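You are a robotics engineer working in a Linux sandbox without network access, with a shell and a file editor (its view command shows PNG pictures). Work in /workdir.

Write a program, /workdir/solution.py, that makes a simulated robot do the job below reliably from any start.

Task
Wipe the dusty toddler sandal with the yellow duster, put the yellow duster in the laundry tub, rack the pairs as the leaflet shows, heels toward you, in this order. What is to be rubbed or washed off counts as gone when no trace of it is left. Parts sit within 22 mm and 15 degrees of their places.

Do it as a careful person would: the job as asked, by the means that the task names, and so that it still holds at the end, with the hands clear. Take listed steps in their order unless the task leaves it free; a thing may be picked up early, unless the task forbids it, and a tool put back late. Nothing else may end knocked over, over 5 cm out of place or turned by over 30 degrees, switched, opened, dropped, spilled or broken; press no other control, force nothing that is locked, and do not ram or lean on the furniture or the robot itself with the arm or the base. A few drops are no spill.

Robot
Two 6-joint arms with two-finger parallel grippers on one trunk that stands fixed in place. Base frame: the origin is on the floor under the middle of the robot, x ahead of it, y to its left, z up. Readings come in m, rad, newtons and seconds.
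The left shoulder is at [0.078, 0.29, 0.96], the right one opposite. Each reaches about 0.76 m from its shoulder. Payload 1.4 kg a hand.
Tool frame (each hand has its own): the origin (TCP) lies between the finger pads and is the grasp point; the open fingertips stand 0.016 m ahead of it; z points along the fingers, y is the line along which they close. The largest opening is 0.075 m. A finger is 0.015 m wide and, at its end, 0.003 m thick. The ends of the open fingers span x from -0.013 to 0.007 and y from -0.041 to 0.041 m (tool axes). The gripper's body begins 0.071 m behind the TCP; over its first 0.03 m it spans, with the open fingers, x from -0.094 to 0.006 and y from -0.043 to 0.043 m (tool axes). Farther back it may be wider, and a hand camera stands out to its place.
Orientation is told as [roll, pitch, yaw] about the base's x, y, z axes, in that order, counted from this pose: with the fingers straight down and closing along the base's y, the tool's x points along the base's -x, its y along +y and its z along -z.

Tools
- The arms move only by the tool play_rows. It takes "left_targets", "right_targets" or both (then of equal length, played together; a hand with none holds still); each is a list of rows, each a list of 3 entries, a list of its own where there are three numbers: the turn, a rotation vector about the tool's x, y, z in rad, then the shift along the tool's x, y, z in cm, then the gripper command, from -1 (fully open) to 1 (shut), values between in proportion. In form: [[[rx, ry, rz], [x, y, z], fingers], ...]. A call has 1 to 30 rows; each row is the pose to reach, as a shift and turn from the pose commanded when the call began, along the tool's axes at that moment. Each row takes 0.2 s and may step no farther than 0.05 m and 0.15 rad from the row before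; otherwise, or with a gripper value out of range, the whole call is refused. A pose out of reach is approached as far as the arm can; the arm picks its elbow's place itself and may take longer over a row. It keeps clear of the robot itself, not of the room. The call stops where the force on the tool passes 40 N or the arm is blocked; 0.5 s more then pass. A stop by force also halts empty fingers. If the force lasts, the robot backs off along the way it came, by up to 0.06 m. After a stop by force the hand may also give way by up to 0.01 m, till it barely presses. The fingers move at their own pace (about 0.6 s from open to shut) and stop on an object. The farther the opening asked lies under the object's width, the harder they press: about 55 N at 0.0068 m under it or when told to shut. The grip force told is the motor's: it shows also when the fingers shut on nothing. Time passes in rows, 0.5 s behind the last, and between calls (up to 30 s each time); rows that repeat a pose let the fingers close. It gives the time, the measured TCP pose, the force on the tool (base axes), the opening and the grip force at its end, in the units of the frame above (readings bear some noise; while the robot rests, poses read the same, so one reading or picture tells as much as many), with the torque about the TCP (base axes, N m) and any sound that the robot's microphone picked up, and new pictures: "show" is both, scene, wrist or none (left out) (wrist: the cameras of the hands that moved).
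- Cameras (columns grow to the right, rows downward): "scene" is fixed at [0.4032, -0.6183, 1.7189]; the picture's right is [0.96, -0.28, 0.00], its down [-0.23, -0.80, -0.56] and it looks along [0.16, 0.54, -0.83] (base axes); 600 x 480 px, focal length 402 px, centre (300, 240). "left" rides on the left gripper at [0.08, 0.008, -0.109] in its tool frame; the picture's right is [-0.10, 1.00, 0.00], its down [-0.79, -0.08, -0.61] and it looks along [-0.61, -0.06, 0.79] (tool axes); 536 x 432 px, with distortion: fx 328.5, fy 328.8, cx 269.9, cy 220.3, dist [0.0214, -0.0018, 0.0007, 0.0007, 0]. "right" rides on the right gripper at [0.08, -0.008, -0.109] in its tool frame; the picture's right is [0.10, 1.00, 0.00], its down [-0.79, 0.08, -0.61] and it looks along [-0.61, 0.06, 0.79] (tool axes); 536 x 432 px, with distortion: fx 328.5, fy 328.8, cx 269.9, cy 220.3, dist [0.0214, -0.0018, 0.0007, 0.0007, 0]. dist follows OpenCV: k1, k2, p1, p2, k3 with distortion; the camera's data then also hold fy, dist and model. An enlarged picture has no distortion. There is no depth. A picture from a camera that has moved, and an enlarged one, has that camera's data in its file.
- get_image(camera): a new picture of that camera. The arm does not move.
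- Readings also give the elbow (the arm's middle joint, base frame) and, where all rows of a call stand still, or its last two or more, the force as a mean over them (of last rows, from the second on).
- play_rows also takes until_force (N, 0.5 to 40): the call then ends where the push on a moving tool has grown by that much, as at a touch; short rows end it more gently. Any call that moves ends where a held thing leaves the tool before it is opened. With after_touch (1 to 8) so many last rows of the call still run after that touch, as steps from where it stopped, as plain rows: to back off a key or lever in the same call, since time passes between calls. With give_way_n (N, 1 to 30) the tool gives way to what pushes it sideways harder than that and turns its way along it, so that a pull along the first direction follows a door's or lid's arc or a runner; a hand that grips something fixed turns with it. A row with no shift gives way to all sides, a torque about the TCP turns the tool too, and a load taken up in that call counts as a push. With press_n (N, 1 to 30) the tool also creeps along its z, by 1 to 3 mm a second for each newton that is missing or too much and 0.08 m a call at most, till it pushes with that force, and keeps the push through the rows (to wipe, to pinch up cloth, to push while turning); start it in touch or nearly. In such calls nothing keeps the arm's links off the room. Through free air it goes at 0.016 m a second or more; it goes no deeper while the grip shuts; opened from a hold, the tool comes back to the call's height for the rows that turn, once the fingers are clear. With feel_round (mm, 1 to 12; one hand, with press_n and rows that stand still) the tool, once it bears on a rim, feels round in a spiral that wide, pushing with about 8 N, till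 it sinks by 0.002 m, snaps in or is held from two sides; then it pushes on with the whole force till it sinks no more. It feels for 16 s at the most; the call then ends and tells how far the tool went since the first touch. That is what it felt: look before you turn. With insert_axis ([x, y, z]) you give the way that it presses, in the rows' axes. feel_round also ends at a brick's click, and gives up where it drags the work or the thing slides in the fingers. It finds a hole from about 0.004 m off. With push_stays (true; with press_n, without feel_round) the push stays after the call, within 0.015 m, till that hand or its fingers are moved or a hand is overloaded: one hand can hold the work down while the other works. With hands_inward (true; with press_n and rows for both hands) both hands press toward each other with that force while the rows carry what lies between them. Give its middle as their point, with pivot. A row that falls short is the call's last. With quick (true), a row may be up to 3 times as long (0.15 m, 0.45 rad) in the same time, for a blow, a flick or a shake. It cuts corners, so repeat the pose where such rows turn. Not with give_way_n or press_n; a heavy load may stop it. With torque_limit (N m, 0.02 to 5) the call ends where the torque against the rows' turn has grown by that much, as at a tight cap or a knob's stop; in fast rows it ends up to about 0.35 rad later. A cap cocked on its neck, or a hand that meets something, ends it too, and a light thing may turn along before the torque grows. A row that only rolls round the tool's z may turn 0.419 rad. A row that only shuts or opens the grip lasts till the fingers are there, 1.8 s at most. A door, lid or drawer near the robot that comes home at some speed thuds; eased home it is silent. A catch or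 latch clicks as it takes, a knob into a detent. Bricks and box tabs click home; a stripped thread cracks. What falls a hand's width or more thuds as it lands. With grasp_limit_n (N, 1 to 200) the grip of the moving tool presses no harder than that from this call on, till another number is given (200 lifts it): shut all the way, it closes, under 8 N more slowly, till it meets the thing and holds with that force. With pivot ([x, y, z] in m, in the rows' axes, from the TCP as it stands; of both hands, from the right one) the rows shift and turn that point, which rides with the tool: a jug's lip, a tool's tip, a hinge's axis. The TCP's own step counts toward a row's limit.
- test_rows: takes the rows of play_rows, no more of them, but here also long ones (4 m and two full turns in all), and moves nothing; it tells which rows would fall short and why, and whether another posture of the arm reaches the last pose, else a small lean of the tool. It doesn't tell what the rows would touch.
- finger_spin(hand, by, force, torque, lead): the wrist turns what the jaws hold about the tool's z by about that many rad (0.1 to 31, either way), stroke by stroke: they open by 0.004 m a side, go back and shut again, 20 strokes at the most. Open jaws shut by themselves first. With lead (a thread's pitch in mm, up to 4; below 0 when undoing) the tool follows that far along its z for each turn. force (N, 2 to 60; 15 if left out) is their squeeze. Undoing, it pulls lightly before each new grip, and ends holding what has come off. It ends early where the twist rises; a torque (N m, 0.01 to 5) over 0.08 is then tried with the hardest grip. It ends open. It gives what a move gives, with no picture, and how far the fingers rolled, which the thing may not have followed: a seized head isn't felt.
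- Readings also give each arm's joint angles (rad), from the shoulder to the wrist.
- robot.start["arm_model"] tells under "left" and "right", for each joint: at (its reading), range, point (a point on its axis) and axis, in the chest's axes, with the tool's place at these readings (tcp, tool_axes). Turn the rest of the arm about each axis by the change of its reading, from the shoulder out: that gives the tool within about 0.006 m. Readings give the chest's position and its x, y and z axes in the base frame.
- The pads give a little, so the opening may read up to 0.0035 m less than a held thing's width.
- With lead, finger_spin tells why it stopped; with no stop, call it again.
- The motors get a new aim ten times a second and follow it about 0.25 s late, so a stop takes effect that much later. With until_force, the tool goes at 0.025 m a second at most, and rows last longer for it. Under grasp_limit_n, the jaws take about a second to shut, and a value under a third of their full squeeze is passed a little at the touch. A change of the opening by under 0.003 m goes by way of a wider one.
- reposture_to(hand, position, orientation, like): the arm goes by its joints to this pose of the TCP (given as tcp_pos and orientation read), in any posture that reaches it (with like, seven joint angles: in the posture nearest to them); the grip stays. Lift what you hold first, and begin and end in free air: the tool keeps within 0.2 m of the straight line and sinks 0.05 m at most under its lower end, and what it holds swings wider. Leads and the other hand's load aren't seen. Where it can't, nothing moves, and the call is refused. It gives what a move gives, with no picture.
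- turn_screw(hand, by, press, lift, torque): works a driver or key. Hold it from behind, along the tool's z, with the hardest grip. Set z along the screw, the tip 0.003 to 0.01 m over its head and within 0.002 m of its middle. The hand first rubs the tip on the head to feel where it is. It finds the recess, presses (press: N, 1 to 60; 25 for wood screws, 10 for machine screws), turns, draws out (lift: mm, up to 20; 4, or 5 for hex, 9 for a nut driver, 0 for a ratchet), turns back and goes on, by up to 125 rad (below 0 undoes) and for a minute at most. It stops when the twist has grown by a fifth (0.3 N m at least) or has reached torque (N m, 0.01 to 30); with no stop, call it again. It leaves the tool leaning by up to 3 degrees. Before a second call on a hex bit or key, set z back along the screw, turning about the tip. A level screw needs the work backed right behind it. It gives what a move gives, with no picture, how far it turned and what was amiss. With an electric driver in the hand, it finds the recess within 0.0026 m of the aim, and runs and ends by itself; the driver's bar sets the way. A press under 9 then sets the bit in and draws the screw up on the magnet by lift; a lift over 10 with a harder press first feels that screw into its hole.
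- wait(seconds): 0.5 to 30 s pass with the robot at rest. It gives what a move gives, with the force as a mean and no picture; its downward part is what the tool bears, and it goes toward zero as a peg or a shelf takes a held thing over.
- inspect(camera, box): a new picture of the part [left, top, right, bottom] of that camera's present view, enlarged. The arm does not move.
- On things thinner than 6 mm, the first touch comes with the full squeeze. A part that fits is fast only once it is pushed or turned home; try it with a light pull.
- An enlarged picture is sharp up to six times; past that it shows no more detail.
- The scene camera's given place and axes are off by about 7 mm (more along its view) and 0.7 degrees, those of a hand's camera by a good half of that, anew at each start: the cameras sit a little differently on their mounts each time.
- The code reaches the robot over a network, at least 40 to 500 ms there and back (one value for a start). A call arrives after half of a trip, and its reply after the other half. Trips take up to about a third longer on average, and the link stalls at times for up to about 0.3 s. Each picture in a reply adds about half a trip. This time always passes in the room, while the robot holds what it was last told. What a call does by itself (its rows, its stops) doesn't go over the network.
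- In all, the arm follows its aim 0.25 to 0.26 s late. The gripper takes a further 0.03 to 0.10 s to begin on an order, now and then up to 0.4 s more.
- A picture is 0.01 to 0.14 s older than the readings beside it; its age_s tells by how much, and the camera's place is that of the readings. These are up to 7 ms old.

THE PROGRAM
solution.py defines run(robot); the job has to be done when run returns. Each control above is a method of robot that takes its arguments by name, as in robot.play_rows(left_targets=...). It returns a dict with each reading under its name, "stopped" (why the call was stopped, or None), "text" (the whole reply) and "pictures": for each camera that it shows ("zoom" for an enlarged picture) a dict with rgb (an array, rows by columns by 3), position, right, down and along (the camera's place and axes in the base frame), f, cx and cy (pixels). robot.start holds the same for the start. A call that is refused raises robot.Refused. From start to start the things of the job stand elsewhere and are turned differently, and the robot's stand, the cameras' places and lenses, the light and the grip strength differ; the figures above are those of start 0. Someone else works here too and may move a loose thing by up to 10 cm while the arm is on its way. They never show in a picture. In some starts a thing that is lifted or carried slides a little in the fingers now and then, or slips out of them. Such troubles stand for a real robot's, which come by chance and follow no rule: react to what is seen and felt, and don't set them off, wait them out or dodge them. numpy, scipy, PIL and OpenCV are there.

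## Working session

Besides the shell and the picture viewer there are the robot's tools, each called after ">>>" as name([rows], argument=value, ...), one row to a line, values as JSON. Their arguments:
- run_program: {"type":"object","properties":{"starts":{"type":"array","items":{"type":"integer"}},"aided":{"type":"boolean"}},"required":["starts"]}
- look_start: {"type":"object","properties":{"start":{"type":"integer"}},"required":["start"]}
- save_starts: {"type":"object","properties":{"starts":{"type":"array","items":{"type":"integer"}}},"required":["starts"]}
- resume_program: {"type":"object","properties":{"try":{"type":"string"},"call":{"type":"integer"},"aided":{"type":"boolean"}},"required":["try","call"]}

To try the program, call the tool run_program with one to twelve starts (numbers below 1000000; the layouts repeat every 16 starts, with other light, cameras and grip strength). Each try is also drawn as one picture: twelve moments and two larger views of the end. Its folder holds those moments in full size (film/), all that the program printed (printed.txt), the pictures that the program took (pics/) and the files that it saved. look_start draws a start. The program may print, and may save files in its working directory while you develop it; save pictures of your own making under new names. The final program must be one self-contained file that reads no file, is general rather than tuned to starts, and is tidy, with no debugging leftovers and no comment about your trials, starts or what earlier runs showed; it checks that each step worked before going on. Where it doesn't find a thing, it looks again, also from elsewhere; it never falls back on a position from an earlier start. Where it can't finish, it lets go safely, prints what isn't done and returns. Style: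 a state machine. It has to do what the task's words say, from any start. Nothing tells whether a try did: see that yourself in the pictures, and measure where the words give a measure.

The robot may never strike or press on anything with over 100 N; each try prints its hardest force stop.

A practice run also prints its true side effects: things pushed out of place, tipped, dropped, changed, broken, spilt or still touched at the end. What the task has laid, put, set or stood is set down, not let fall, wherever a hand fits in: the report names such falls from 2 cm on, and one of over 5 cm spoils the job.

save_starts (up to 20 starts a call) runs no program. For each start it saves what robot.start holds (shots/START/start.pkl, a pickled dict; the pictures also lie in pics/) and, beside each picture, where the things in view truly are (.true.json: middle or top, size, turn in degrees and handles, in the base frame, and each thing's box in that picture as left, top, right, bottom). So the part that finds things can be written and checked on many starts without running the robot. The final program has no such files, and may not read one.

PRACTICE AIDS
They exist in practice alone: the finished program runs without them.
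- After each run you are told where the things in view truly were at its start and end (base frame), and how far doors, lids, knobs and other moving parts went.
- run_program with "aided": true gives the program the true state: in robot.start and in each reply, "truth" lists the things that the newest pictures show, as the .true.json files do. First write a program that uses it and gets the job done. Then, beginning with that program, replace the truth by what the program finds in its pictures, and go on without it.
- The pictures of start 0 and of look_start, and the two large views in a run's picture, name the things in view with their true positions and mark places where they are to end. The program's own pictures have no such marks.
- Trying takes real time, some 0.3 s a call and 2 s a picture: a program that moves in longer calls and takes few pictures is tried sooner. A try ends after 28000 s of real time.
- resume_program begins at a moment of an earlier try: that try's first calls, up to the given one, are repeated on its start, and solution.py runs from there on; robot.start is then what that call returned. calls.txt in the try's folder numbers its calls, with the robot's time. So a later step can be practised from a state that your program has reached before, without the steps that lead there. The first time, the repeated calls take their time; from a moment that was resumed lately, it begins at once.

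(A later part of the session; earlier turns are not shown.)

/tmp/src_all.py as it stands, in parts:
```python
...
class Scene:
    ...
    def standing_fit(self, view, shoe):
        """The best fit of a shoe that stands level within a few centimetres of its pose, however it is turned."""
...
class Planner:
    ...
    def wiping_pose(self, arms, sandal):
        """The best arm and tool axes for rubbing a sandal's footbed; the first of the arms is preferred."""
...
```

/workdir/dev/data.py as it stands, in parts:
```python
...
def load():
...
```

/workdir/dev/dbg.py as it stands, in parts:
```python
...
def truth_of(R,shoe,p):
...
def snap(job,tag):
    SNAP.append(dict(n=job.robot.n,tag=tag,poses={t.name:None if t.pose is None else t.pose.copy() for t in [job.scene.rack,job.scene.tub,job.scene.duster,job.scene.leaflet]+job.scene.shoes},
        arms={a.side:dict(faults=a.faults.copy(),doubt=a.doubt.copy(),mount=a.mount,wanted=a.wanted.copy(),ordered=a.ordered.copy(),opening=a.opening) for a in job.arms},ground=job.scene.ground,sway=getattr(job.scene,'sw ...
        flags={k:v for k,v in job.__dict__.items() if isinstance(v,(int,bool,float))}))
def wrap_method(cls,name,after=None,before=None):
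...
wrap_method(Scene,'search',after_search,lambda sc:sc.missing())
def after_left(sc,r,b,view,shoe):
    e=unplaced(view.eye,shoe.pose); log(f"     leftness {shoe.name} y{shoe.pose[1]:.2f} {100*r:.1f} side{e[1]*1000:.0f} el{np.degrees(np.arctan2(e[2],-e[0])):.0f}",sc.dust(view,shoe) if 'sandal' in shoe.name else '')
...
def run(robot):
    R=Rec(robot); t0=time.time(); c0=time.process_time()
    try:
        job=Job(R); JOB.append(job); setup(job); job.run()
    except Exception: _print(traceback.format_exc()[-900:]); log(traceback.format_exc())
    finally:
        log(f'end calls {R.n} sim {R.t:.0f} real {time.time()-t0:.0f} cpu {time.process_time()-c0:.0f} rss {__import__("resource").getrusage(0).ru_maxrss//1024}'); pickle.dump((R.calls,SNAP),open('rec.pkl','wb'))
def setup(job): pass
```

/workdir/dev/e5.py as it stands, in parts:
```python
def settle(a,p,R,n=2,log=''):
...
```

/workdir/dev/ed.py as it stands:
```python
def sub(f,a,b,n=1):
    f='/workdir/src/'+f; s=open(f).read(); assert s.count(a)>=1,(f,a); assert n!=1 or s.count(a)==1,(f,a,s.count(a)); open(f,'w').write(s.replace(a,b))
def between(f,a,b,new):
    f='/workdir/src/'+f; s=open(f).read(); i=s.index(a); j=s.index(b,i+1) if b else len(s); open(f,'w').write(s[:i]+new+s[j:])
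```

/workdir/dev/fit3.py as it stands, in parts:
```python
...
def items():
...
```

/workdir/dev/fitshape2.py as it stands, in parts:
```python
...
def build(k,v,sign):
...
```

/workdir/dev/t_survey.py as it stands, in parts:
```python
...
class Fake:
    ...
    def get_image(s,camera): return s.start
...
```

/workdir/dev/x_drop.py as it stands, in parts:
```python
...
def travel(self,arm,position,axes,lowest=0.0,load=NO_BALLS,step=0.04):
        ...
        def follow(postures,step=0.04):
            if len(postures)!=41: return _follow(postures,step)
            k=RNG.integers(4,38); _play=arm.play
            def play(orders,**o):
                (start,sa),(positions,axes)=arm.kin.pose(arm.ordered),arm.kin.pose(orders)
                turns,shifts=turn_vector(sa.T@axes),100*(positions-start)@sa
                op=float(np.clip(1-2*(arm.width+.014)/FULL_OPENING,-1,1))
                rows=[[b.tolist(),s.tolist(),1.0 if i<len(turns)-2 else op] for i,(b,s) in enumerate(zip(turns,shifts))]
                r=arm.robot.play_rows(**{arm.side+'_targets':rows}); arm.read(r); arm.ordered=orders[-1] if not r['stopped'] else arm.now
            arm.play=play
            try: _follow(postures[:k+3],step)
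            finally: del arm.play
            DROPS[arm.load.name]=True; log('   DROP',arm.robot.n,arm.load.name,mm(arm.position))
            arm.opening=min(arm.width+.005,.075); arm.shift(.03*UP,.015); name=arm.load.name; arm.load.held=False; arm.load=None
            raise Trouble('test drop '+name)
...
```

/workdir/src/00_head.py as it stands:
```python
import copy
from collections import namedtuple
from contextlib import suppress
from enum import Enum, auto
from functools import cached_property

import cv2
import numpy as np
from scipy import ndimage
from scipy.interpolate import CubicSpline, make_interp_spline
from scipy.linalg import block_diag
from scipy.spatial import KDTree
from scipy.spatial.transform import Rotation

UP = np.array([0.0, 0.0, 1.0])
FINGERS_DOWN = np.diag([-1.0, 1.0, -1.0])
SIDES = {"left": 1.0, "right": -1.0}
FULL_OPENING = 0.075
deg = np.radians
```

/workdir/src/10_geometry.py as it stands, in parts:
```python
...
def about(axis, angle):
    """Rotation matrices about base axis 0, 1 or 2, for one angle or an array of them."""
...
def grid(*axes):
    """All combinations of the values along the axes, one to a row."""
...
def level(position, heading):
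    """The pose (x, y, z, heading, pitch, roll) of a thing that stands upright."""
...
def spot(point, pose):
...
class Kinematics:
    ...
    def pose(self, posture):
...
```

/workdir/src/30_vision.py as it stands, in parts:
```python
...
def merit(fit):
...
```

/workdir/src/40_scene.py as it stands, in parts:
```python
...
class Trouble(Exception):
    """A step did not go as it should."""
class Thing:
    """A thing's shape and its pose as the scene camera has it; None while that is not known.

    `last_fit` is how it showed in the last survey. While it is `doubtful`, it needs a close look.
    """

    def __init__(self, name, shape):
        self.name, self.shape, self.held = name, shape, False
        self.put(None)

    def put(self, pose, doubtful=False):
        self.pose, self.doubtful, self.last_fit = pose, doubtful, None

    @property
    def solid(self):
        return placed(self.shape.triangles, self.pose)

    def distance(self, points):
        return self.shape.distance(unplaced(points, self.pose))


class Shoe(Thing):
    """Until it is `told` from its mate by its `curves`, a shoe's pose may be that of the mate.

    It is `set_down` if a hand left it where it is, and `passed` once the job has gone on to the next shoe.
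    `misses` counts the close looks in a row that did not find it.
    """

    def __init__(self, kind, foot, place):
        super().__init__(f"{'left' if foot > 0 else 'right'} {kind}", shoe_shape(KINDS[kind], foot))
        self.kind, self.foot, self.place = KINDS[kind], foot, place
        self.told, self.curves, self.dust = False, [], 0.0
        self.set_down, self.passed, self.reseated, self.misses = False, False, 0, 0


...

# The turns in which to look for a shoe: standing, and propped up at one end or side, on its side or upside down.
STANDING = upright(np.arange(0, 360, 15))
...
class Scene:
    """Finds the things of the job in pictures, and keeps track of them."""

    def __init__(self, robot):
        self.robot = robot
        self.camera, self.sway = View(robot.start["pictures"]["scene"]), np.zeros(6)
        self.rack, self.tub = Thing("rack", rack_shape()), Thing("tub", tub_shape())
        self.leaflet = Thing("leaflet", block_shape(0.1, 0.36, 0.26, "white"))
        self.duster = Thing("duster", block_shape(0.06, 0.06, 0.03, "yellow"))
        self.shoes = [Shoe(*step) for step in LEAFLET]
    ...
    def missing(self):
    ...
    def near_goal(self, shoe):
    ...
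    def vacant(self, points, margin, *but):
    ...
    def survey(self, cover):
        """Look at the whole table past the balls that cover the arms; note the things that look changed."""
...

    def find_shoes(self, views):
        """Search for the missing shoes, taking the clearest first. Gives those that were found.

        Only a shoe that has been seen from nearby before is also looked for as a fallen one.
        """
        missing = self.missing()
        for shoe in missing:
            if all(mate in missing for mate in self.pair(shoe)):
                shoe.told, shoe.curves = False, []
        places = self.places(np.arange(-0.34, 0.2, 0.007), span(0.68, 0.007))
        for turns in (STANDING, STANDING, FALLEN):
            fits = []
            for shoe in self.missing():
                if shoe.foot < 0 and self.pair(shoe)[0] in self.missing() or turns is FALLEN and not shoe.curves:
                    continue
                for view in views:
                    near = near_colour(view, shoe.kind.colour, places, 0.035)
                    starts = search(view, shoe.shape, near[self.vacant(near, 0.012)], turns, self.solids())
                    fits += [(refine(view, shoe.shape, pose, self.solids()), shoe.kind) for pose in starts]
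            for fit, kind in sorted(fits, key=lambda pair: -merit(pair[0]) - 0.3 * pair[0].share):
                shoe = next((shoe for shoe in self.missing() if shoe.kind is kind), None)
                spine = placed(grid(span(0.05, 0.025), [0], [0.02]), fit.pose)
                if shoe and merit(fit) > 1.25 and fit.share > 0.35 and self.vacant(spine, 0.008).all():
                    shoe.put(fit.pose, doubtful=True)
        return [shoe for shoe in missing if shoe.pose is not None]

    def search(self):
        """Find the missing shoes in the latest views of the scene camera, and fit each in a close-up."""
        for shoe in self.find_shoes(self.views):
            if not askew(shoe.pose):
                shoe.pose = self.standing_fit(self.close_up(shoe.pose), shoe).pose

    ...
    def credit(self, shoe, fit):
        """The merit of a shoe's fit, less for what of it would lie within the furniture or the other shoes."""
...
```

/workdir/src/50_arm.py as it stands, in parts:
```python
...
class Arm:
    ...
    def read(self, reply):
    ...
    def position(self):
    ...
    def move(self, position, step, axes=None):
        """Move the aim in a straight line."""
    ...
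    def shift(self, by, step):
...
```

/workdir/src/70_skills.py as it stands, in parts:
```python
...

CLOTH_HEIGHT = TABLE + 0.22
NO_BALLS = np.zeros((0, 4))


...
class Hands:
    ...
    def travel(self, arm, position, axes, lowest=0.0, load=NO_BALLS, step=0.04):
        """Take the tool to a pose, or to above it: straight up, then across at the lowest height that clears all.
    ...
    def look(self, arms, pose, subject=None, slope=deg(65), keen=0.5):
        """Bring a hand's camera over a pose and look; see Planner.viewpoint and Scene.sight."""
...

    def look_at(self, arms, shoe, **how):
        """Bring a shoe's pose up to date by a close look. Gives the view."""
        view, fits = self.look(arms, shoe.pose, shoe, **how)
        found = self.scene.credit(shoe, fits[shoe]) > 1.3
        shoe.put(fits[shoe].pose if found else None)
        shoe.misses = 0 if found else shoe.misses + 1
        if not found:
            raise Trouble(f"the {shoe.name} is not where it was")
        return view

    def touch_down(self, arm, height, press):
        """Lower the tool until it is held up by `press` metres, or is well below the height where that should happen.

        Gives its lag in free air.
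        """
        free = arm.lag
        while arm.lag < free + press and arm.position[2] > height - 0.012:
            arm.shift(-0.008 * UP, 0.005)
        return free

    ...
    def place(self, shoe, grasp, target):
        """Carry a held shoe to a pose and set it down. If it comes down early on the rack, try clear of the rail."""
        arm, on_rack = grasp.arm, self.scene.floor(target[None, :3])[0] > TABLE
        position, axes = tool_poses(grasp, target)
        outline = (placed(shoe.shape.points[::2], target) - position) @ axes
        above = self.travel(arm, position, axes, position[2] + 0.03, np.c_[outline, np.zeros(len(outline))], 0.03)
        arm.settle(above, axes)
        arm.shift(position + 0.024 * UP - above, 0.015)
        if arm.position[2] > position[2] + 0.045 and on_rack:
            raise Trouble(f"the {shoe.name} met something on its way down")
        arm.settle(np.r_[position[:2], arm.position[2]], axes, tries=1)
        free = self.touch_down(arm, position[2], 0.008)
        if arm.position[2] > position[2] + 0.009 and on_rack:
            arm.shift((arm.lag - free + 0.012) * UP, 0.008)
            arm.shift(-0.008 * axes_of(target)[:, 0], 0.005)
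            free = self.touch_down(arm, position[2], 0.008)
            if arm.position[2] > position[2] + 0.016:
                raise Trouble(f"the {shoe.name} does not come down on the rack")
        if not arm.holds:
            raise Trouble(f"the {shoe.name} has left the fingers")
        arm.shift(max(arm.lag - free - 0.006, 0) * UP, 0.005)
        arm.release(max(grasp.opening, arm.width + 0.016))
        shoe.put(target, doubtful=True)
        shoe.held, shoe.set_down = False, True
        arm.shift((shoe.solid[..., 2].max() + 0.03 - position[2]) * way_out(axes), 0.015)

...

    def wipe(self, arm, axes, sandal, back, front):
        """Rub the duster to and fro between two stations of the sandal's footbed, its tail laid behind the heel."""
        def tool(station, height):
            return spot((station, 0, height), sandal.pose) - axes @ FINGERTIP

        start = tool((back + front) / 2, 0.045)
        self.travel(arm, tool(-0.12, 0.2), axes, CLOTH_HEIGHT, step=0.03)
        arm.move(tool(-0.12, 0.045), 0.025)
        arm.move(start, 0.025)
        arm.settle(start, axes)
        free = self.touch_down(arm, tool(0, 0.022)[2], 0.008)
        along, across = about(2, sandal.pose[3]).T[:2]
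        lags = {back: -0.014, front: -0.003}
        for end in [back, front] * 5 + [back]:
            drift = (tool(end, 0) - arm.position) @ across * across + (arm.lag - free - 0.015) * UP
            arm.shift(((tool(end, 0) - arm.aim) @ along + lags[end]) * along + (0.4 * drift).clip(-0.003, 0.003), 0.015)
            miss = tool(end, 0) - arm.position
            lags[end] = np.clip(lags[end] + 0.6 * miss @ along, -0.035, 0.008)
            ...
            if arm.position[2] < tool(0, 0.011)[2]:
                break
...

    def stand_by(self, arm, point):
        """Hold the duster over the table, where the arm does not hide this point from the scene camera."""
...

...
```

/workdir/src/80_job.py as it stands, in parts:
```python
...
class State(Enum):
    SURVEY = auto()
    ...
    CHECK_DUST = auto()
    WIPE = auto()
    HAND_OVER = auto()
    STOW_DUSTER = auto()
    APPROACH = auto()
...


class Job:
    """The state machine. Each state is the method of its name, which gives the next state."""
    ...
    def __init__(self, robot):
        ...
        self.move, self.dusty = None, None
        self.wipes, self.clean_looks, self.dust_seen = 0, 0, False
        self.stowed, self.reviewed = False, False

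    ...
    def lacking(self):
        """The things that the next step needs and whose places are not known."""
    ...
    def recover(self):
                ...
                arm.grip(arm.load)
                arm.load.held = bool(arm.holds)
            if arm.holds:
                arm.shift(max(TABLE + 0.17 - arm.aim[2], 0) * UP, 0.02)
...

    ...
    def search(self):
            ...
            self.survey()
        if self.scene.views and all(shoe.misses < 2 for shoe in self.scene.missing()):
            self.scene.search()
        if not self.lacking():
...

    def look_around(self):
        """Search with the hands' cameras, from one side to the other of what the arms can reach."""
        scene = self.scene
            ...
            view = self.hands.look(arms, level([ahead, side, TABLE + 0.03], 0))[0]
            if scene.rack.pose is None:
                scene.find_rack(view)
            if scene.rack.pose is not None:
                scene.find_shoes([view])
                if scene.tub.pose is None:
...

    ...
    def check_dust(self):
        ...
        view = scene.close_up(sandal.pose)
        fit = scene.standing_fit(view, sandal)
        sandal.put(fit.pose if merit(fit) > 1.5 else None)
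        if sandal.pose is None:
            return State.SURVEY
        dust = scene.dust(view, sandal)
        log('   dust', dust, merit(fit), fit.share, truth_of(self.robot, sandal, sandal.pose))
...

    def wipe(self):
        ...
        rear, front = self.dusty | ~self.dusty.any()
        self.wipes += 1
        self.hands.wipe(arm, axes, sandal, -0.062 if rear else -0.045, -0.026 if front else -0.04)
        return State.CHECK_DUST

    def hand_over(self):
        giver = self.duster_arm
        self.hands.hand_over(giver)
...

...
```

```bash
cd /workdir; cp -r src dev/src_034; python3 - <<'E'
exec(open('dev/ed.py').read())
sub('40_scene.py','''    `last_fit` is how it showed in the last survey. While it is `doubtful`, it needs a close look.
    """

    def __init__(self, name, shape):
        self.name, self.shape, self.held = name, shape, False
''','''    `last_fit` is how it showed in the last survey. While it is `doubtful`, it needs a close look.
    A search for it begins at its `last_place`.
    """

    def __init__(self, name, shape):
        self.name, self.shape, self.held, self.last_place = name, shape, False, np.zeros(3)
''')
sub('40_scene.py','''    `misses` counts the close looks in a row that did not find it.
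''','''    `misses` are the places at which close looks have not found it since it was last seen.
''')
sub('40_scene.py','self.misses = False, False, 0, 0','self.misses = False, False, 0, []')
sub('40_scene.py','''    def find_shoes(self, views):
        """Search for the missing shoes, taking the clearest first. Gives those that were found.

        Only a shoe that has been seen from nearby before is also looked for as a fallen one.
''','''    def find_shoes(self, views, least):
        """Search for the missing shoes, taking the clearest first. Gives those that were found.

        A fit needs the `least` credit, and more where the shoe has been looked for in vain.
        Only a shoe that has been seen from nearby before is also looked for as a fallen one.
''')
sub('40_scene.py','''                if shoe and merit(fit) > 1.25 and fit.share > 0.35 and self.vacant(spine, 0.008).all():
                    shoe.put(fit.pose, doubtful=True)
''','''                if shoe and fit.share > 0.35 and self.vacant(spine, 0.008).all():
                    misses = sum(np.linalg.norm(fit.pose[:2] - miss[:2]) < 0.06 for miss in shoe.misses)
                    if self.credit(shoe, fit) > least + 0.2 * misses:
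                        shoe.put(fit.pose, doubtful=True)
''')
sub('40_scene.py','for shoe in self.find_shoes(self.views):','for shoe in self.find_shoes(self.views, 1.25):')
between('70_skills.py','    def look_at(','    def touch_down(','''    def look_at(self, arms, shoe, **how):
        """Bring a shoe's pose up to date by a close look. Gives the view; without the shoe, searches all of it."""
        view, fits = self.look(arms, shoe.pose, shoe, **how)
        if self.scene.credit(shoe, fits[shoe]) < 1.3:
            shoe.misses.append(shoe.pose)
            shoe.put(None)
            self.scene.find_shoes([view], CLEAR_FIT)
            raise Trouble(f"the {shoe.name} is not where it was")
        shoe.put(fits[shoe].pose)
        shoe.last_place, shoe.misses = shoe.pose[:3], []
        return view

''')
sub('70_skills.py','''        shoe.held, shoe.set_down = False, True
''','''        shoe.held, shoe.set_down, shoe.last_place = False, True, target[:3]
''')
sub('70_skills.py','''CLOTH_HEIGHT = TABLE + 0.22
''','''CLOTH_HEIGHT = TABLE + 0.22
CLEAR_FIT = 1.45
''')
sub('80_job.py','''                arm.load.held = bool(arm.holds)
''','''                arm.load.held, arm.load.last_place = bool(arm.holds), arm.position
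''')
sub('80_job.py','''        if self.scene.views and all(shoe.misses < 2 for shoe in self.scene.missing()):
''','''        if self.scene.views:
''')
between('80_job.py','        """Search with the hands\' cameras, from one side','            if scene.rack.pose is None:','''        """Search with the hands' cameras, outward from where the first of the lacking things last was."""
        scene, places = self.scene, grid([0.48, 0.67], np.linspace(-0.45, 0.45, 6), [TABLE + 0.03])
        last = np.clip(self.lacking()[0].last_place, places.min(0), places.max(0))
        for place in sorted([last, *places], key=lambda place: np.linalg.norm(place - last)):
            arms = [arm for arm in self.free_arms if abs(place[1] - arm.kin.base[1]) < 0.45]
            if not arms:
                continue
            view = self.hands.look(arms, level(place, 0))[0]
''')
sub('80_job.py','scene.find_shoes([view])','scene.find_shoes([view], CLEAR_FIT)')

# wiping: split into press / strokes / draw off
between('70_skills.py','    def wipe(','    def stand_by(','''    def wipe(self, arm, axes, sandal, back, front, rounds=5):
        """Rub the duster to and fro between two stations of the sandal's footbed, its tail laid behind the heel.

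        It is drawn off backward, so that no corner of it stays under the straps.
        """
        def tool(station, height):
            return spot((station, 0, height), sandal.pose) - axes @ FINGERTIP

        start = tool((back + front) / 2, 0.045)
        self.travel(arm, tool(-0.12, 0.2), axes, CLOTH_HEIGHT, step=0.03)
        arm.move(tool(-0.12, 0.045), 0.025)
        arm.move(start, 0.025)
        arm.settle(start, axes)
        free = self.touch_down(arm, tool(0, 0.022)[2], 0.008)
        along, across = about(2, sandal.pose[3]).T[:2]
        lags = {back: -0.014, front: -0.003}
        for end in [back, front] * rounds + [back]:
            drift = (tool(end, 0) - arm.position) @ across * across + (arm.lag - free - 0.015) * UP
            arm.shift(((tool(end, 0) - arm.aim) @ along + lags[end]) * along + (0.4 * drift).clip(-0.003, 0.003), 0.015)
            miss = tool(end, 0) - arm.position
            lags[end] = np.clip(lags[end] + 0.6 * miss @ along, -0.035, 0.008)
            log('   stroke', end, mm([miss @ along, miss @ across, arm.position[2] - tool(0, 0.02)[2], arm.position[2] - arm.aim[2]]), mm([lags[end]]))
            if arm.position[2] < tool(0, 0.011)[2]:
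                break
        arm.move(arm.position + 0.012 * UP, 0.015)
        arm.move(tool(-0.11, 0.045), 0.015)
        arm.move(tool(-0.11, 0.2), 0.025)

''')
E
sed -i 's/arm.load.held=False; arm.load=None/arm.load.held=False; arm.load.last_place=arm.position; arm.load=None/' dev/x_drop.py
cat > dev/x_resume.py <<'E'
# resume from a snap of an earlier try: RES=(run, call) must be defined
def run(robot):
    calls,snaps=pickle.load(open(f'/workdir/runs/{RES[0]}/rec.pkl','rb'))
    sn=[s for s in snaps if s['n']==RES[1]][0]
    st=dict(pickle.load(open(f"/workdir/shots/{int(RES[0].split('start')[1])%16}/start.pkl",'rb')))
    now=robot.wait(seconds=0.5); st.update({k:v for k,v in now.items() if k!='pictures'}); st['pictures']=robot.get_image(camera='scene')['pictures']
    R=Rec(robot); R.start=st; R.n=RES[1]+2; t0=time.time()
    try:
        job=Job(R); JOB.append(job); sc=job.scene
        for t in [sc.rack,sc.tub,sc.duster,sc.leaflet]+sc.shoes: t.put(sn['poses'][t.name])
        for a in job.arms:
            for k,v in sn['arms'][a.side].items(): setattr(a,k,v)
        sc.ground,sc.sway=sn['ground'],sn['sway']; job.__dict__.update(sn['flags']); job.unaligned=[]; sc.sandal=sc.shoes[2]
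        act=min(job.arms,key=lambda a:a.parked)
        for s in sc.shoes:
            s.told=True; s.curves=[0]; s.set_down=s.passed=sc.near_goal(s); s.last_place=act.position if s.pose is None else s.pose[:3]
        setup(job); job.run()
    except Exception: _print(traceback.format_exc()[-900:]); log(traceback.format_exc())
    finally:
        log(f'end calls {R.n} sim {R.t:.0f} real {time.time()-t0:.0f}'); pickle.dump((R.calls,SNAP),open('rec.pkl','wb'))
def after_find(sc,r,b,views,least):
    for s in r: log('   candidate',s.name,mm(s.pose[:3]),np.degrees(s.pose[3:]).round(),truth_of(sc.robot,s,s.pose))
wrap_method(Scene,'find_shoes',after_find)
E
grep -nE "DROP|RECOVER" runs/034_start73/log.txt | sed -n 1,14p; grep -nE "DROP|RECOVER|not where" runs/034_start78/log.txt | head -24
```

```text
1:0 t0 RECOVER 
139:   DROP 162 left clog [530, 237, 840]
141:163 t345 RECOVER 
219:   DROP 253 right sandal [617, 5, 832]
221:254 t497 RECOVER 
301:   DROP 349 right trainer [631, -19, 919]
303:350 t726 RECOVER 
331:372 t845 RECOVER 
348:387 t923 RECOVER 
364:402 t980 RECOVER 
380:417 t1044 RECOVER 
396:432 t1099 RECOVER 
412:447 t1167 RECOVER 
428:462 t1226 RECOVER 
1:0 t0 RECOVER 
159:   DROP 182 right clog [603, 296, 877]
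161:183 t388 RECOVER 
201:   DROP 225 left sandal [472, 71, 826]
203:226 t474 RECOVER 
243:   DROP 271 right sandal [545, -78, 828]
245:272 t561 RECOVER 
255:!! EXAMINE: the right sandal is not where it was
256:278 t580 RECOVER 
337:   DROP 370 left trainer [575, -165, 873]
339:371 t767 RECOVER 
400:   DROP 437 right trainer [652, 93, 922]
402:438 t895 RECOVER 
415:!! EXAMINE: the right trainer is not where it was
416:446 t953 RECOVER 
426:!! EXAMINE: the right trainer is not where it was
427:451 t999 RECOVER 
444:!! EXAMINE: the right trainer is not where it was
445:471 t1120 RECOVER 
462:!! EXAMINE: the right trainer is not where it was
463:491 t1232 RECOVER 
480:!! EXAMINE: the right trainer is not where it was
481:511 t1341 RECOVER 
498:!! EXAMINE: the right trainer is not where it was
```

```bash
cd /workdir; python3 - <<'E'
exec(open('dev/ed.py').read())
sub('80_job.py','''        fit = scene.standing_fit(view, sandal)
        sandal.put(fit.pose if merit(fit) > 1.5 else None)
        if sandal.pose is None:
            return State.SURVEY
''','''        fit, just_wiped, self.just_wiped = scene.standing_fit(view, sandal), self.just_wiped, False
        if merit(fit) < 1.5 and just_wiped:
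            return State.UNHOOK
        sandal.put(fit.pose if merit(fit) >= 1.5 else None)
        if sandal.pose is None:
            return State.SURVEY
''')
sub('80_job.py','''        self.wipes += 1
''','''        self.wipes, self.just_wiped = self.wipes + 1, True
''')
sub('80_job.py','''    def hand_over(self):
''','''    def unhook(self):
        """A sandal that is gone after a wipe may hang on the duster: lower that to where it stood and draw it off again."""
        sandal = self.scene.sandal
        self.hands.wipe(*self.planner.wiping_pose([self.duster_arm], sandal), sandal, -0.062, -0.062, rounds=0)
        return State.CHECK_DUST

    def hand_over(self):
''')
sub('80_job.py','''    WIPE = auto()
''','''    WIPE = auto()
    UNHOOK = auto()
''')
sub('80_job.py','self.wipes, self.clean_looks, self.dust_seen = 0, 0, False','self.wipes, self.just_wiped, self.clean_looks, self.dust_seen = 0, False, 0, False')
E
cat > dev/res.sh <<'E'
#!/bin/bash
# dev/res.sh run call [steps]
echo "RES=('$1',$2); Job.MOST_STEPS=${3:-40}" > /tmp/res.py; dev/build.sh dbg /tmp/res.py dev/x_resume.py
E
chmod +x dev/res.sh; cat dev/build.sh; dev/res.sh 034_start77 413 25
```

```text
#!/bin/bash
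# build.sh            -> clean program;  build.sh dbg [extra.py] -> with logging
cd /workdir; cat src/*.py > solution.py
if [ "$1" = dbg ]; then cat dev/dbg.py >> solution.py; shift; for f in "$@"; do cat $f >> solution.py; done; fi
python3 -m py_compile solution.py && wc -l solution.py
2093 solution.py
```

>>> resume_program(try="034_start77", call=413, aided=true)

```text
start 77: the program ran to its end; ended at 959 s after 60 calls; force stops 0; side effects: none; picture: runs/037_start77/film.png
truly, at the start (base frame, m): yellow duster middle [0.682, 0.399, 0.751]; dusty toddler sandal middle [0.488, 0.085, 0.763], turned -91.0 degrees; tub top [0.761, -0.43, 0.744], turned -75.0 degrees; toddler clog middle [0.491, 0.17, 0.765], turned -91.0 degrees; toddler clog middle [0.56, 0.486, 0.765], turned -9.0 degrees; toddler sandal middle [0.487, -0.14, 0.763], turned -84.0 degrees; toddler trainer middle [0.48, -0.297, 0.775], turned -61.0 degrees; toddler trainer middle [0.486, 0.255, 0.775], turned -90.0 degrees; toddler slip-on middle [0.553, -0.48, 0.767], turned 143.0 degrees; toddler slip-on middle [0.473, -0.038, 0.767], turned 67.0 degrees
truly, at the end (base frame, m): yellow duster middle [0.785, -0.405, 0.759]; dusty toddler sandal middle [0.652, 0.105, 0.803], turned -88.0 degrees; tub top [0.761, -0.43, 0.744], turned -75.0 degrees; toddler clog middle [0.663, 0.253, 0.805], turned -89.0 degrees; toddler clog middle [0.662, 0.185, 0.805], turned -89.0 degrees; toddler sandal middle [0.666, 0.033, 0.803], turned -101.0 degrees; toddler trainer middle [0.664, -0.022, 0.815], turned -108.0 degrees; toddler trainer middle [0.483, 0.254, 0.775], turned -89.0 degrees; toddler slip-on middle [0.553, -0.48, 0.767], turned 143.0 degrees; toddler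 slip-on middle [0.473, -0.038, 0.767], turned 67.0 degrees
Not done: the duster is not in the tub; the left sandal is not at its place; the right trainer is not at its place; the left slip-on is not at its place; the right slip-on is not at its place
```

```bash
cd /workdir; cat > dev/lg.sh <<'E'
#!/bin/bash
grep -vE "settle|stroke|touch " runs/$1/log.txt | sed -E 's/q\[[^]]*\] w\[[^]]*\] inn\[[^]]*\]//' | cut -c1-180
E
chmod +x dev/lg.sh; dev/lg.sh 037_start77
```

```text
415 t0 RECOVER 
416 t847 SURVEY 
418 t847 CHOOSE 
418 t847 SEARCH 
   found right trainer None
418 t847 LOOK_AROUND 
   sight#420 left  rra:2.2/0.2 lcl:2.3/0.4 rcl:2.4/0.8 lsa:1.6/0.5 ltr:-0.2/0.5 rsl:2.3/0.3
   candidate right trainer [473, 251, 740] [-0.  0.  0.] true[483, 254, 740] 1 tilt0 d[-10, -3] -1
420 t860 CHOOSE 
420 t860 EXAMINE 
   sight#422 left  rra:2.0/0.1 lcl:2.3/0.5 rcl:2.3/0.4 rsa:0.8/0.2 ltr:0.0/0.0 rtr:1.8/1.0
     right trainer moved[-1, 2] 1  true[483, 254, 740] 1 tilt0 d[-10, -1] -1
422 t864 SURVEY 
424 t864 CHOOSE 
424 t864 FETCH_DUSTER 
   grip#434 right duster w0.0028 at[713, -425, 766]
436 t892 SURVEY 
438 t892 CHOOSE 
438 t892 CHECK_DUST 
   dust [-0.0443 -0.0527] 2.228628750404514 1.0 true[652, 105, 780] 2 tilt0 d[-15, -3] 0
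440 t893 WIPE 
440 t893 HAND_OVER 
   grip#445 left duster w0.0028 at[519, -3, 953]
   release#446 right w0.0029 at[512, -9, 1010] moved[13, -12, 5]
448 t915 SURVEY 
450 t915 CHOOSE 
450 t915 CHECK_DUST 
   dust [-0.0347 -0.0553] 2.2514589469457746 1.0000000000000002 true[652, 105, 780] 2 tilt0 d[-15, -3] 1
452 t918 SURVEY 
454 t918 CHOOSE 
454 t918 STOW_DUSTER 
454 t918 HAND_OVER 
   grip#460 right duster w0.0015 at[520, 4, 952]
   release#461 left w0.0019 at[509, 8, 1013] moved[9, 10, 2]
463 t940 SURVEY 
465 t940 CHOOSE 
465 t940 STOW_DUSTER 
   release#471 right w0.0001 at[727, -422, 802] moved[1, 0, 1]
473 t959 GIVE_UP 
!! Not done: the duster is not in the tub; the left sandal is not at its place; the right trainer is not at its place; the left slip-on is not at its place; the right slip-on is no
end calls 473 sim 959 real 168
```

```bash
cd /workdir; sed -i 's/isinstance(v,(int,bool,float))/isinstance(v,(int,bool,float,np.bool_))/' dev/dbg.py; ls runs/037_start77/pics | head -12; python3 - <<'E'
import cv2,glob,numpy as np
f=sorted(glob.glob('runs/037_start77/pics/*.png'))[:5]
ims=[cv2.resize(cv2.imread(x),(600,480)) for x in f]
cv2.imwrite('dev/a.png',np.vstack([np.hstack(ims[:2]),np.hstack(ims[3:5])]))
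E
```

```text
462_scene.json
462_scene.png
464_zoom.json
464_zoom.png
465_zoom.json
465_zoom.png
467_left.json
467_left.png
469_left.json
469_left.png
470_zoom.json
470_zoom.png
```

View /workdir/dev/a.png

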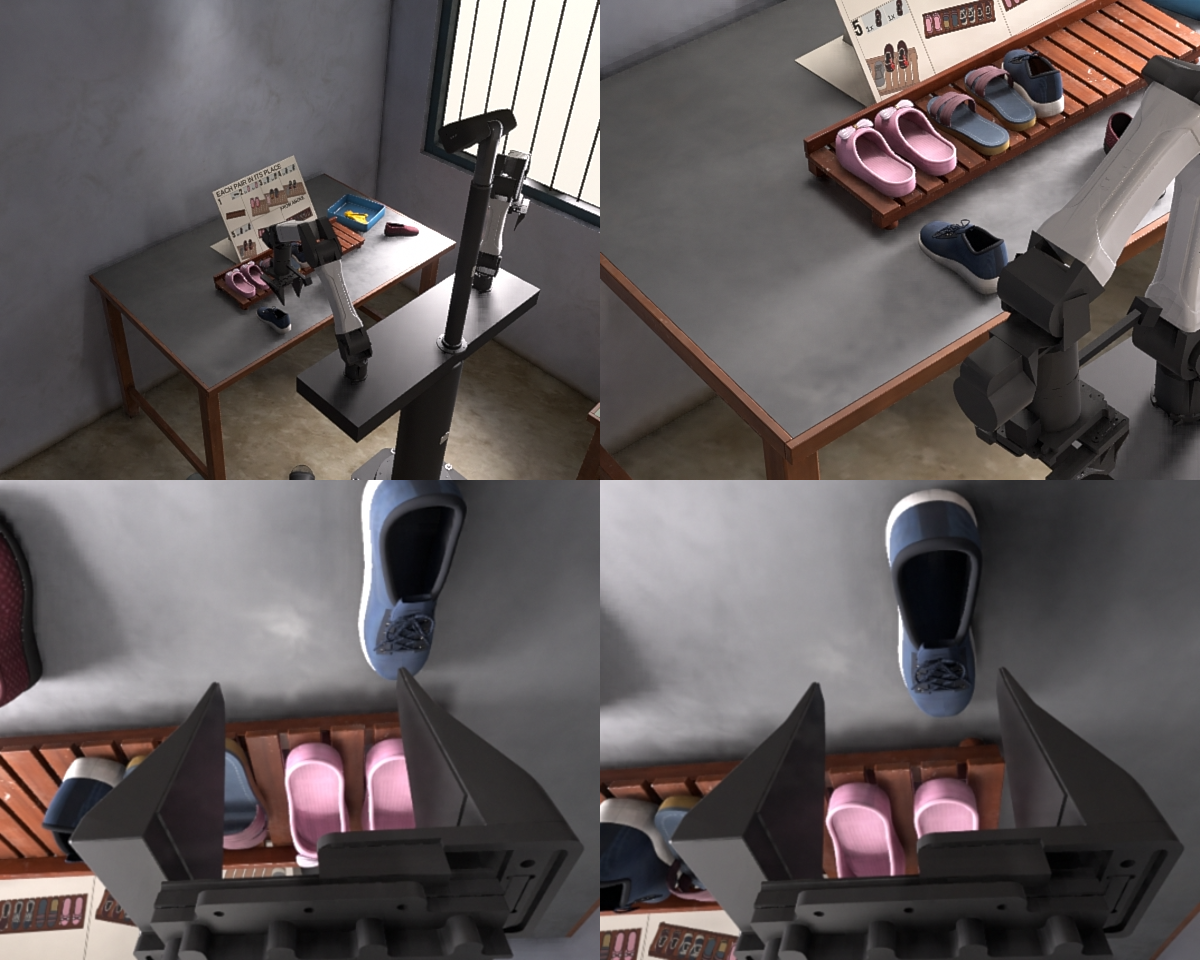

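```bash
cd /workdir; python3 - <<'E'
exec(open('dev/ed.py').read())
between('80_job.py','        """Search with the hands\' cameras, outward','            if not arms:','''        """Search with the hands' cameras, outward from where a lacking thing last was: for clear fits, then for any."""
        scene, places = self.scene, grid([0.48, 0.67], np.linspace(-0.45, 0.45, 6), [TABLE + 0.03])
        last = np.clip(self.lacking()[0].last_place, places.min(0), places.max(0))
        places = sorted([last, *places], key=lambda place: np.linalg.norm(place - last))
        for least, place in product((CLEAR_FIT, WEAK_FIT), places):
            arms = [arm for arm in self.free_arms if abs(place[1] - arm.kin.base[1]) < 0.45]
''')
sub('80_job.py','scene.find_shoes([view], CLEAR_FIT)','scene.find_shoes([view], least)')
sub('70_skills.py','CLEAR_FIT = 1.45\n','')
sub('40_scene.py','self.find_shoes(self.views, 1.25)','self.find_shoes(self.views, WEAK_FIT)')
sub('40_scene.py','# The turns in which to look for a shoe','''# The credit that a fit needs to be taken for a missing shoe.
WEAK_FIT, CLEAR_FIT = 1.25, 1.45

# The turns in which to look for a shoe''')
sub('00_head.py','from functools import cached_property\n','from functools import cached_property\nfrom itertools import product\n')
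E
python3 - <<'E'
s=open('/workdir/dev/x_resume.py').read(); i=s.index('def after_find'); open('/workdir/dev/x_resume.py','w').write(s[:i])
d=open('/workdir/dev/dbg.py').read(); d=d.replace("def after_left(",s[i:]+"def after_left("); open('/workdir/dev/dbg.py','w').write(d)
E
dev/build.sh dbg dev/x_drop.py dev/x_skipduster.py
```

```text
2119 solution.py
```

>>> run_program(starts=[65,73,77,78,67,68,76,79], aided=true)

```text
start 65: the program ran to its end; ended at 1064 s after 529 calls; force stops 0; side effects: none; picture: runs/038_start65/film.png
truly, at the start (base frame, m): yellow duster middle [0.732, 0.449, 0.751]; dusty toddler sandal middle [0.529, 0.118, 0.763], turned -88.0 degrees; tub top [0.75, -0.403, 0.744], turned -61.0 degrees; toddler clog middle [0.549, 0.209, 0.765], turned -90.0 degrees; toddler clog middle [0.545, 0.459, 0.765], turned 58.0 degrees; toddler sandal middle [0.531, -0.112, 0.763], turned -94.0 degrees; toddler trainer middle [0.527, -0.207, 0.775], turned -99.0 degrees; toddler trainer middle [0.542, 0.339, 0.775], turned -99.0 degrees; toddler slip-on middle [0.467, -0.333, 0.767], turned 44.0 degrees; toddler slip-on middle [0.515, -0.019, 0.767], turned -92.0 degrees
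truly, at the end (base frame, m): yellow duster middle [0.732, 0.449, 0.751]; dusty toddler sandal middle [0.715, 0.155, 0.803], turned -89.0 degrees; tub top [0.75, -0.403, 0.744], turned -61.0 degrees; toddler clog middle [0.713, 0.304, 0.805], turned -89.0 degrees; toddler clog middle [0.72, 0.234, 0.805], turned -89.0 degrees; toddler sandal middle [0.714, 0.088, 0.803], turned -89.0 degrees; toddler trainer middle [0.714, 0.007, 0.815], turned -91.0 degrees; toddler trainer middle [0.715, -0.051, 0.815], turned -86.0 degrees; toddler slip-on middle [0.716, -0.136, 0.807], turned -91.0 degrees; toddler slip-on middle [0.717, -0.204, 0.807], turned -90.0 degrees
Done.

start 73: the program ran to its end; ended at 945 s after 529 calls; force stops 0; side effects: none; picture: runs/038_start73/film.png
truly, at the start (base frame, m): yellow duster middle [0.732, 0.449, 0.751]; dusty toddler sandal middle [0.516, 0.097, 0.763], turned -100.0 degrees; tub top [0.752, -0.388, 0.744], turned -92.0 degrees; toddler clog middle [0.514, 0.243, 0.765], turned -91.0 degrees; toddler clog middle [0.517, 0.484, 0.765], turned 1.0 degrees; toddler sandal middle [0.537, -0.136, 0.763], turned -90.0 degrees; toddler trainer middle [0.533, -0.23, 0.775], turned -105.0 degrees; toddler trainer middle [0.53, 0.325, 0.775], turned -97.0 degrees; toddler slip-on middle [0.532, -0.393, 0.767], turned 72.0 degrees; toddler slip-on middle [0.535, -0.021, 0.767], turned -83.0 degrees
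truly, at the end (base frame, m): yellow duster middle [0.732, 0.449, 0.751]; dusty toddler sandal middle [0.713, 0.155, 0.803], turned -89.0 degrees; tub top [0.752, -0.388, 0.744], turned -92.0 degrees; toddler clog middle [0.714, 0.303, 0.805], turned -88.0 degrees; toddler clog middle [0.716, 0.239, 0.805], turned -88.0 degrees; toddler sandal middle [0.708, 0.087, 0.803], turned -88.0 degrees; toddler trainer middle [0.714, 0.012, 0.815], turned -88.0 degrees; toddler trainer middle [0.717, -0.057, 0.815], turned -91.0 degrees; toddler slip-on middle [0.717, -0.137, 0.807], turned -90.0 degrees; toddler slip-on middle [0.719, -0.204, 0.807], turned -89.0 degrees
PICK: the left trainer has moved
Done.

start 77: the program ran to its end; ended at 824 s after 454 calls; force stops 0; side effects: none; picture: runs/038_start77/film.png
truly, at the start (base frame, m): yellow duster middle [0.682, 0.399, 0.751]; dusty toddler sandal middle [0.488, 0.085, 0.763], turned -91.0 degrees; tub top [0.761, -0.43, 0.744], turned -75.0 degrees; toddler clog middle [0.491, 0.17, 0.765], turned -91.0 degrees; toddler clog middle [0.56, 0.486, 0.765], turned -9.0 degrees; toddler sandal middle [0.487, -0.14, 0.763], turned -84.0 degrees; toddler trainer middle [0.48, -0.297, 0.775], turned -61.0 degrees; toddler trainer middle [0.486, 0.255, 0.775], turned -90.0 degrees; toddler slip-on middle [0.553, -0.48, 0.767], turned 143.0 degrees; toddler slip-on middle [0.473, -0.038, 0.767], turned 67.0 degrees
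truly, at the end (base frame, m): yellow duster middle [0.681, 0.4, 0.75]; dusty toddler sandal middle [0.668, 0.106, 0.803], turned -92.0 degrees; tub top [0.761, -0.43, 0.744], turned -75.0 degrees; toddler clog middle [0.663, 0.252, 0.805], turned -90.0 degrees; toddler clog middle [0.667, 0.185, 0.805], turned -91.0 degrees; toddler sandal middle [0.664, 0.036, 0.803], turned -90.0 degrees; toddler trainer middle [0.668, -0.039, 0.815], turned -90.0 degrees; toddler trainer middle [0.666, -0.109, 0.815], turned -90.0 degrees; toddler slip-on middle [0.662, -0.186, 0.807], turned -90.0 degrees; toddler slip-on middle [0.663, -0.255, 0.807], turned -89.0 degrees
Done.

start 78: the program ran to its end; ended at 1104 s after 577 calls; force stops 0; side effects: none; picture: runs/038_start78/film.png
truly, at the start (base frame, m): yellow duster middle [0.682, 0.399, 0.751]; dusty toddler sandal middle [0.472, 0.073, 0.763], turned -84.0 degrees; tub top [0.673, -0.444, 0.744], turned -95.0 degrees; toddler clog middle [0.469, 0.179, 0.765], turned -75.0 degrees; toddler clog middle [0.541, 0.473, 0.765], turned -63.0 degrees; toddler sandal middle [0.487, -0.162, 0.763], turned -88.0 degrees; toddler trainer middle [0.455, -0.293, 0.775], turned -100.0 degrees; toddler trainer middle [0.492, 0.295, 0.775], turned -109.0 degrees; toddler slip-on middle [0.482, -0.424, 0.767], turned -138.0 degrees; toddler slip-on middle [0.481, -0.071, 0.767], turned 90.0 degrees
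truly, at the end (base frame, m): yellow duster middle [0.682, 0.399, 0.749]; dusty toddler sandal middle [0.663, 0.108, 0.803], turned -88.0 degrees; tub top [0.674, -0.445, 0.744], turned -95.0 degrees; toddler clog middle [0.664, 0.253, 0.805], turned -89.0 degrees; toddler clog middle [0.669, 0.188, 0.805], turned -90.0 degrees; toddler sandal middle [0.665, 0.037, 0.803], turned -89.0 degrees; toddler trainer middle [0.665, -0.041, 0.815], turned -89.0 degrees; toddler trainer middle [0.662, -0.11, 0.815], turned -91.0 degrees; toddler slip-on middle [0.662, -0.189, 0.807], turned -90.0 degrees; toddler slip-on middle [0.666, -0.255, 0.807], turned -90.0 degrees
EXAMINE: the right trainer is not where it was
Done.

start 67: the program ran to its end; ended at 1041 s after 502 calls; force stops 0; side effects: none; picture: runs/038_start67/film.png
truly, at the start (base frame, m): yellow duster middle [0.732, 0.449, 0.751]; dusty toddler sandal middle [0.522, 0.124, 0.763], turned -88.0 degrees; tub top [0.761, -0.412, 0.744], turned -91.0 degrees; toddler clog middle [0.518, 0.228, 0.765], turned -92.0 degrees; toddler clog middle [0.5, 0.522, 0.765], turned -100.0 degrees; toddler sandal middle [0.497, -0.127, 0.763], turned -87.0 degrees; toddler trainer middle [0.529, -0.225, 0.775], turned -88.0 degrees; toddler trainer middle [0.522, 0.332, 0.775], turned -118.0 degrees; toddler slip-on middle [0.584, -0.383, 0.767], turned 151.0 degrees; toddler slip-on middle [0.517, 0.028, 0.767], turned -100.0 degrees
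truly, at the end (base frame, m): yellow duster middle [0.732, 0.449, 0.751]; dusty toddler sandal middle [0.715, 0.157, 0.803], turned -89.0 degrees; tub top [0.761, -0.412, 0.744], turned -91.0 degrees; toddler clog middle [0.718, 0.304, 0.805], turned -89.0 degrees; toddler clog middle [0.719, 0.235, 0.805], turned -89.0 degrees; toddler sandal middle [0.715, 0.088, 0.803], turned -90.0 degrees; toddler trainer middle [0.705, 0.008, 0.815], turned -89.0 degrees; toddler trainer middle [0.712, -0.059, 0.815], turned -92.0 degrees; toddler slip-on middle [0.719, -0.14, 0.807], turned -88.0 degrees; toddler slip-on middle [0.651, -0.093, 0.803], turned -150.0 degrees
PLACE: the left hand was stopped: stopped in row 9 (left hand): the held thing left the tool; the commanded pose is now the measured one
not to be found: right slip-on
Not done: the right slip-on is not at its place

start 68: the program ran to its end; ended at 945 s after 562 calls; force stops 0; side effects: none; picture: runs/038_start68/film.png
truly, at the start (base frame, m): yellow duster middle [0.732, 0.449, 0.751]; dusty toddler sandal middle [0.521, 0.136, 0.763], turned -90.0 degrees; tub top [0.776, -0.411, 0.744], turned -93.0 degrees; toddler clog middle [0.538, 0.223, 0.765], turned -83.0 degrees; toddler clog middle [0.473, 0.469, 0.765], turned 18.0 degrees; toddler sandal middle [0.542, -0.143, 0.763], turned -85.0 degrees; toddler trainer middle [0.559, -0.306, 0.775], turned -89.0 degrees; toddler trainer middle [0.522, 0.322, 0.775], turned -74.0 degrees; toddler slip-on middle [0.569, -0.457, 0.767], turned -117.0 degrees; toddler slip-on middle [0.533, 0.006, 0.767], turned -63.0 degrees
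truly, at the end (base frame, m): yellow duster middle [0.732, 0.449, 0.751]; dusty toddler sandal middle [0.715, 0.154, 0.803], turned -89.0 degrees; tub top [0.776, -0.411, 0.744], turned -93.0 degrees; toddler clog middle [0.719, 0.302, 0.805], turned -90.0 degrees; toddler clog middle [0.717, 0.234, 0.805], turned -89.0 degrees; toddler sandal middle [0.717, 0.087, 0.803], turned -90.0 degrees; toddler trainer middle [0.718, 0.011, 0.815], turned -87.0 degrees; toddler trainer middle [0.715, -0.058, 0.815], turned -91.0 degrees; toddler slip-on middle [0.714, -0.136, 0.807], turned -90.0 degrees; toddler slip-on middle [0.715, -0.204, 0.807], turned -89.0 degrees
PLACE: the left hand was stopped: stopped in row 1 (left hand): the held thing left the tool; the commanded pose is now the measured one
Done.

start 76: the program ran to its end; ended at 1031 s after 640 calls; force stops 0; side effects: none; picture: runs/038_start76/film.png
truly, at the start (base frame, m): yellow duster middle [0.732, 0.449, 0.751]; dusty toddler sandal middle [0.528, 0.122, 0.763], turned -102.0 degrees; tub top [0.783, -0.384, 0.744], turned -95.0 degrees; toddler clog middle [0.527, 0.219, 0.765], turned -90.0 degrees; toddler clog middle [0.58, 0.52, 0.765], turned -35.0 degrees; toddler sandal middle [0.52, -0.12, 0.763], turned 76.0 degrees; toddler trainer middle [0.538, -0.22, 0.775], turned -84.0 degrees; toddler trainer middle [0.53, 0.297, 0.775], turned -85.0 degrees; toddler slip-on middle [0.522, -0.379, 0.767], turned 86.0 degrees; toddler slip-on middle [0.528, 0.004, 0.767], turned -83.0 degrees
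truly, at the end (base frame, m): yellow duster middle [0.732, 0.449, 0.75]; dusty toddler sandal middle [0.715, 0.156, 0.803], turned -90.0 degrees; tub top [0.783, -0.384, 0.744], turned -95.0 degrees; toddler clog middle [0.713, 0.304, 0.805], turned -89.0 degrees; toddler clog middle [0.716, 0.238, 0.805], turned -89.0 degrees; toddler sandal middle [0.715, 0.086, 0.803], turned -93.0 degrees; toddler trainer middle [0.718, 0.006, 0.815], turned -93.0 degrees; toddler trainer middle [0.716, -0.06, 0.815], turned -91.0 degrees; toddler slip-on middle [0.718, -0.135, 0.807], turned -89.0 degrees; toddler slip-on middle [0.715, -0.204, 0.807], turned -90.0 degrees
PLACE: the right hand was stopped: stopped in row 5 (right hand): the held thing left the tool; the commanded pose is now the measured one
RECOVER: the right hand was stopped: stopped in row 1 (right hand): the held thing left the tool; the commanded pose is now the measured one
Done.

start 79: the program ran to its end; ended at 642 s after 398 calls; force stops 0; side effects: none; picture: runs/038_start79/film.png
truly, at the start (base frame, m): yellow duster middle [0.732, 0.449, 0.751]; dusty toddler sandal middle [0.527, 0.118, 0.763], turned -85.0 degrees; tub top [0.764, -0.381, 0.744], turned -93.0 degrees; toddler clog middle [0.514, 0.226, 0.765], turned -89.0 degrees; toddler clog middle [0.516, 0.527, 0.765], turned 6.0 degrees; toddler sandal middle [0.533, -0.149, 0.763], turned -90.0 degrees; toddler trainer middle [0.525, -0.235, 0.775], turned -92.0 degrees; toddler trainer middle [0.531, 0.311, 0.775], turned -89.0 degrees; toddler slip-on middle [0.533, -0.326, 0.767], turned 98.0 degrees; toddler slip-on middle [0.53, 0.018, 0.767], turned -97.0 degrees
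truly, at the end (base frame, m): yellow duster middle [0.732, 0.449, 0.751]; dusty toddler sandal middle [0.714, 0.155, 0.803], turned -88.0 degrees; tub top [0.764, -0.381, 0.744], turned -93.0 degrees; toddler clog middle [0.715, 0.303, 0.805], turned -87.0 degrees; toddler clog middle [0.714, 0.233, 0.805], turned -90.0 degrees; toddler sandal middle [0.716, 0.083, 0.803], turned -92.0 degrees; toddler trainer middle [0.715, 0.012, 0.815], turned -88.0 degrees; toddler trainer middle [0.716, -0.054, 0.815], turned -86.0 degrees; toddler slip-on middle [0.715, -0.204, 0.807], turned -90.0 degrees; toddler slip-on middle [0.717, -0.134, 0.807], turned -92.0 degrees
APPROACH: the right slip-on is not where it was
Done.
```

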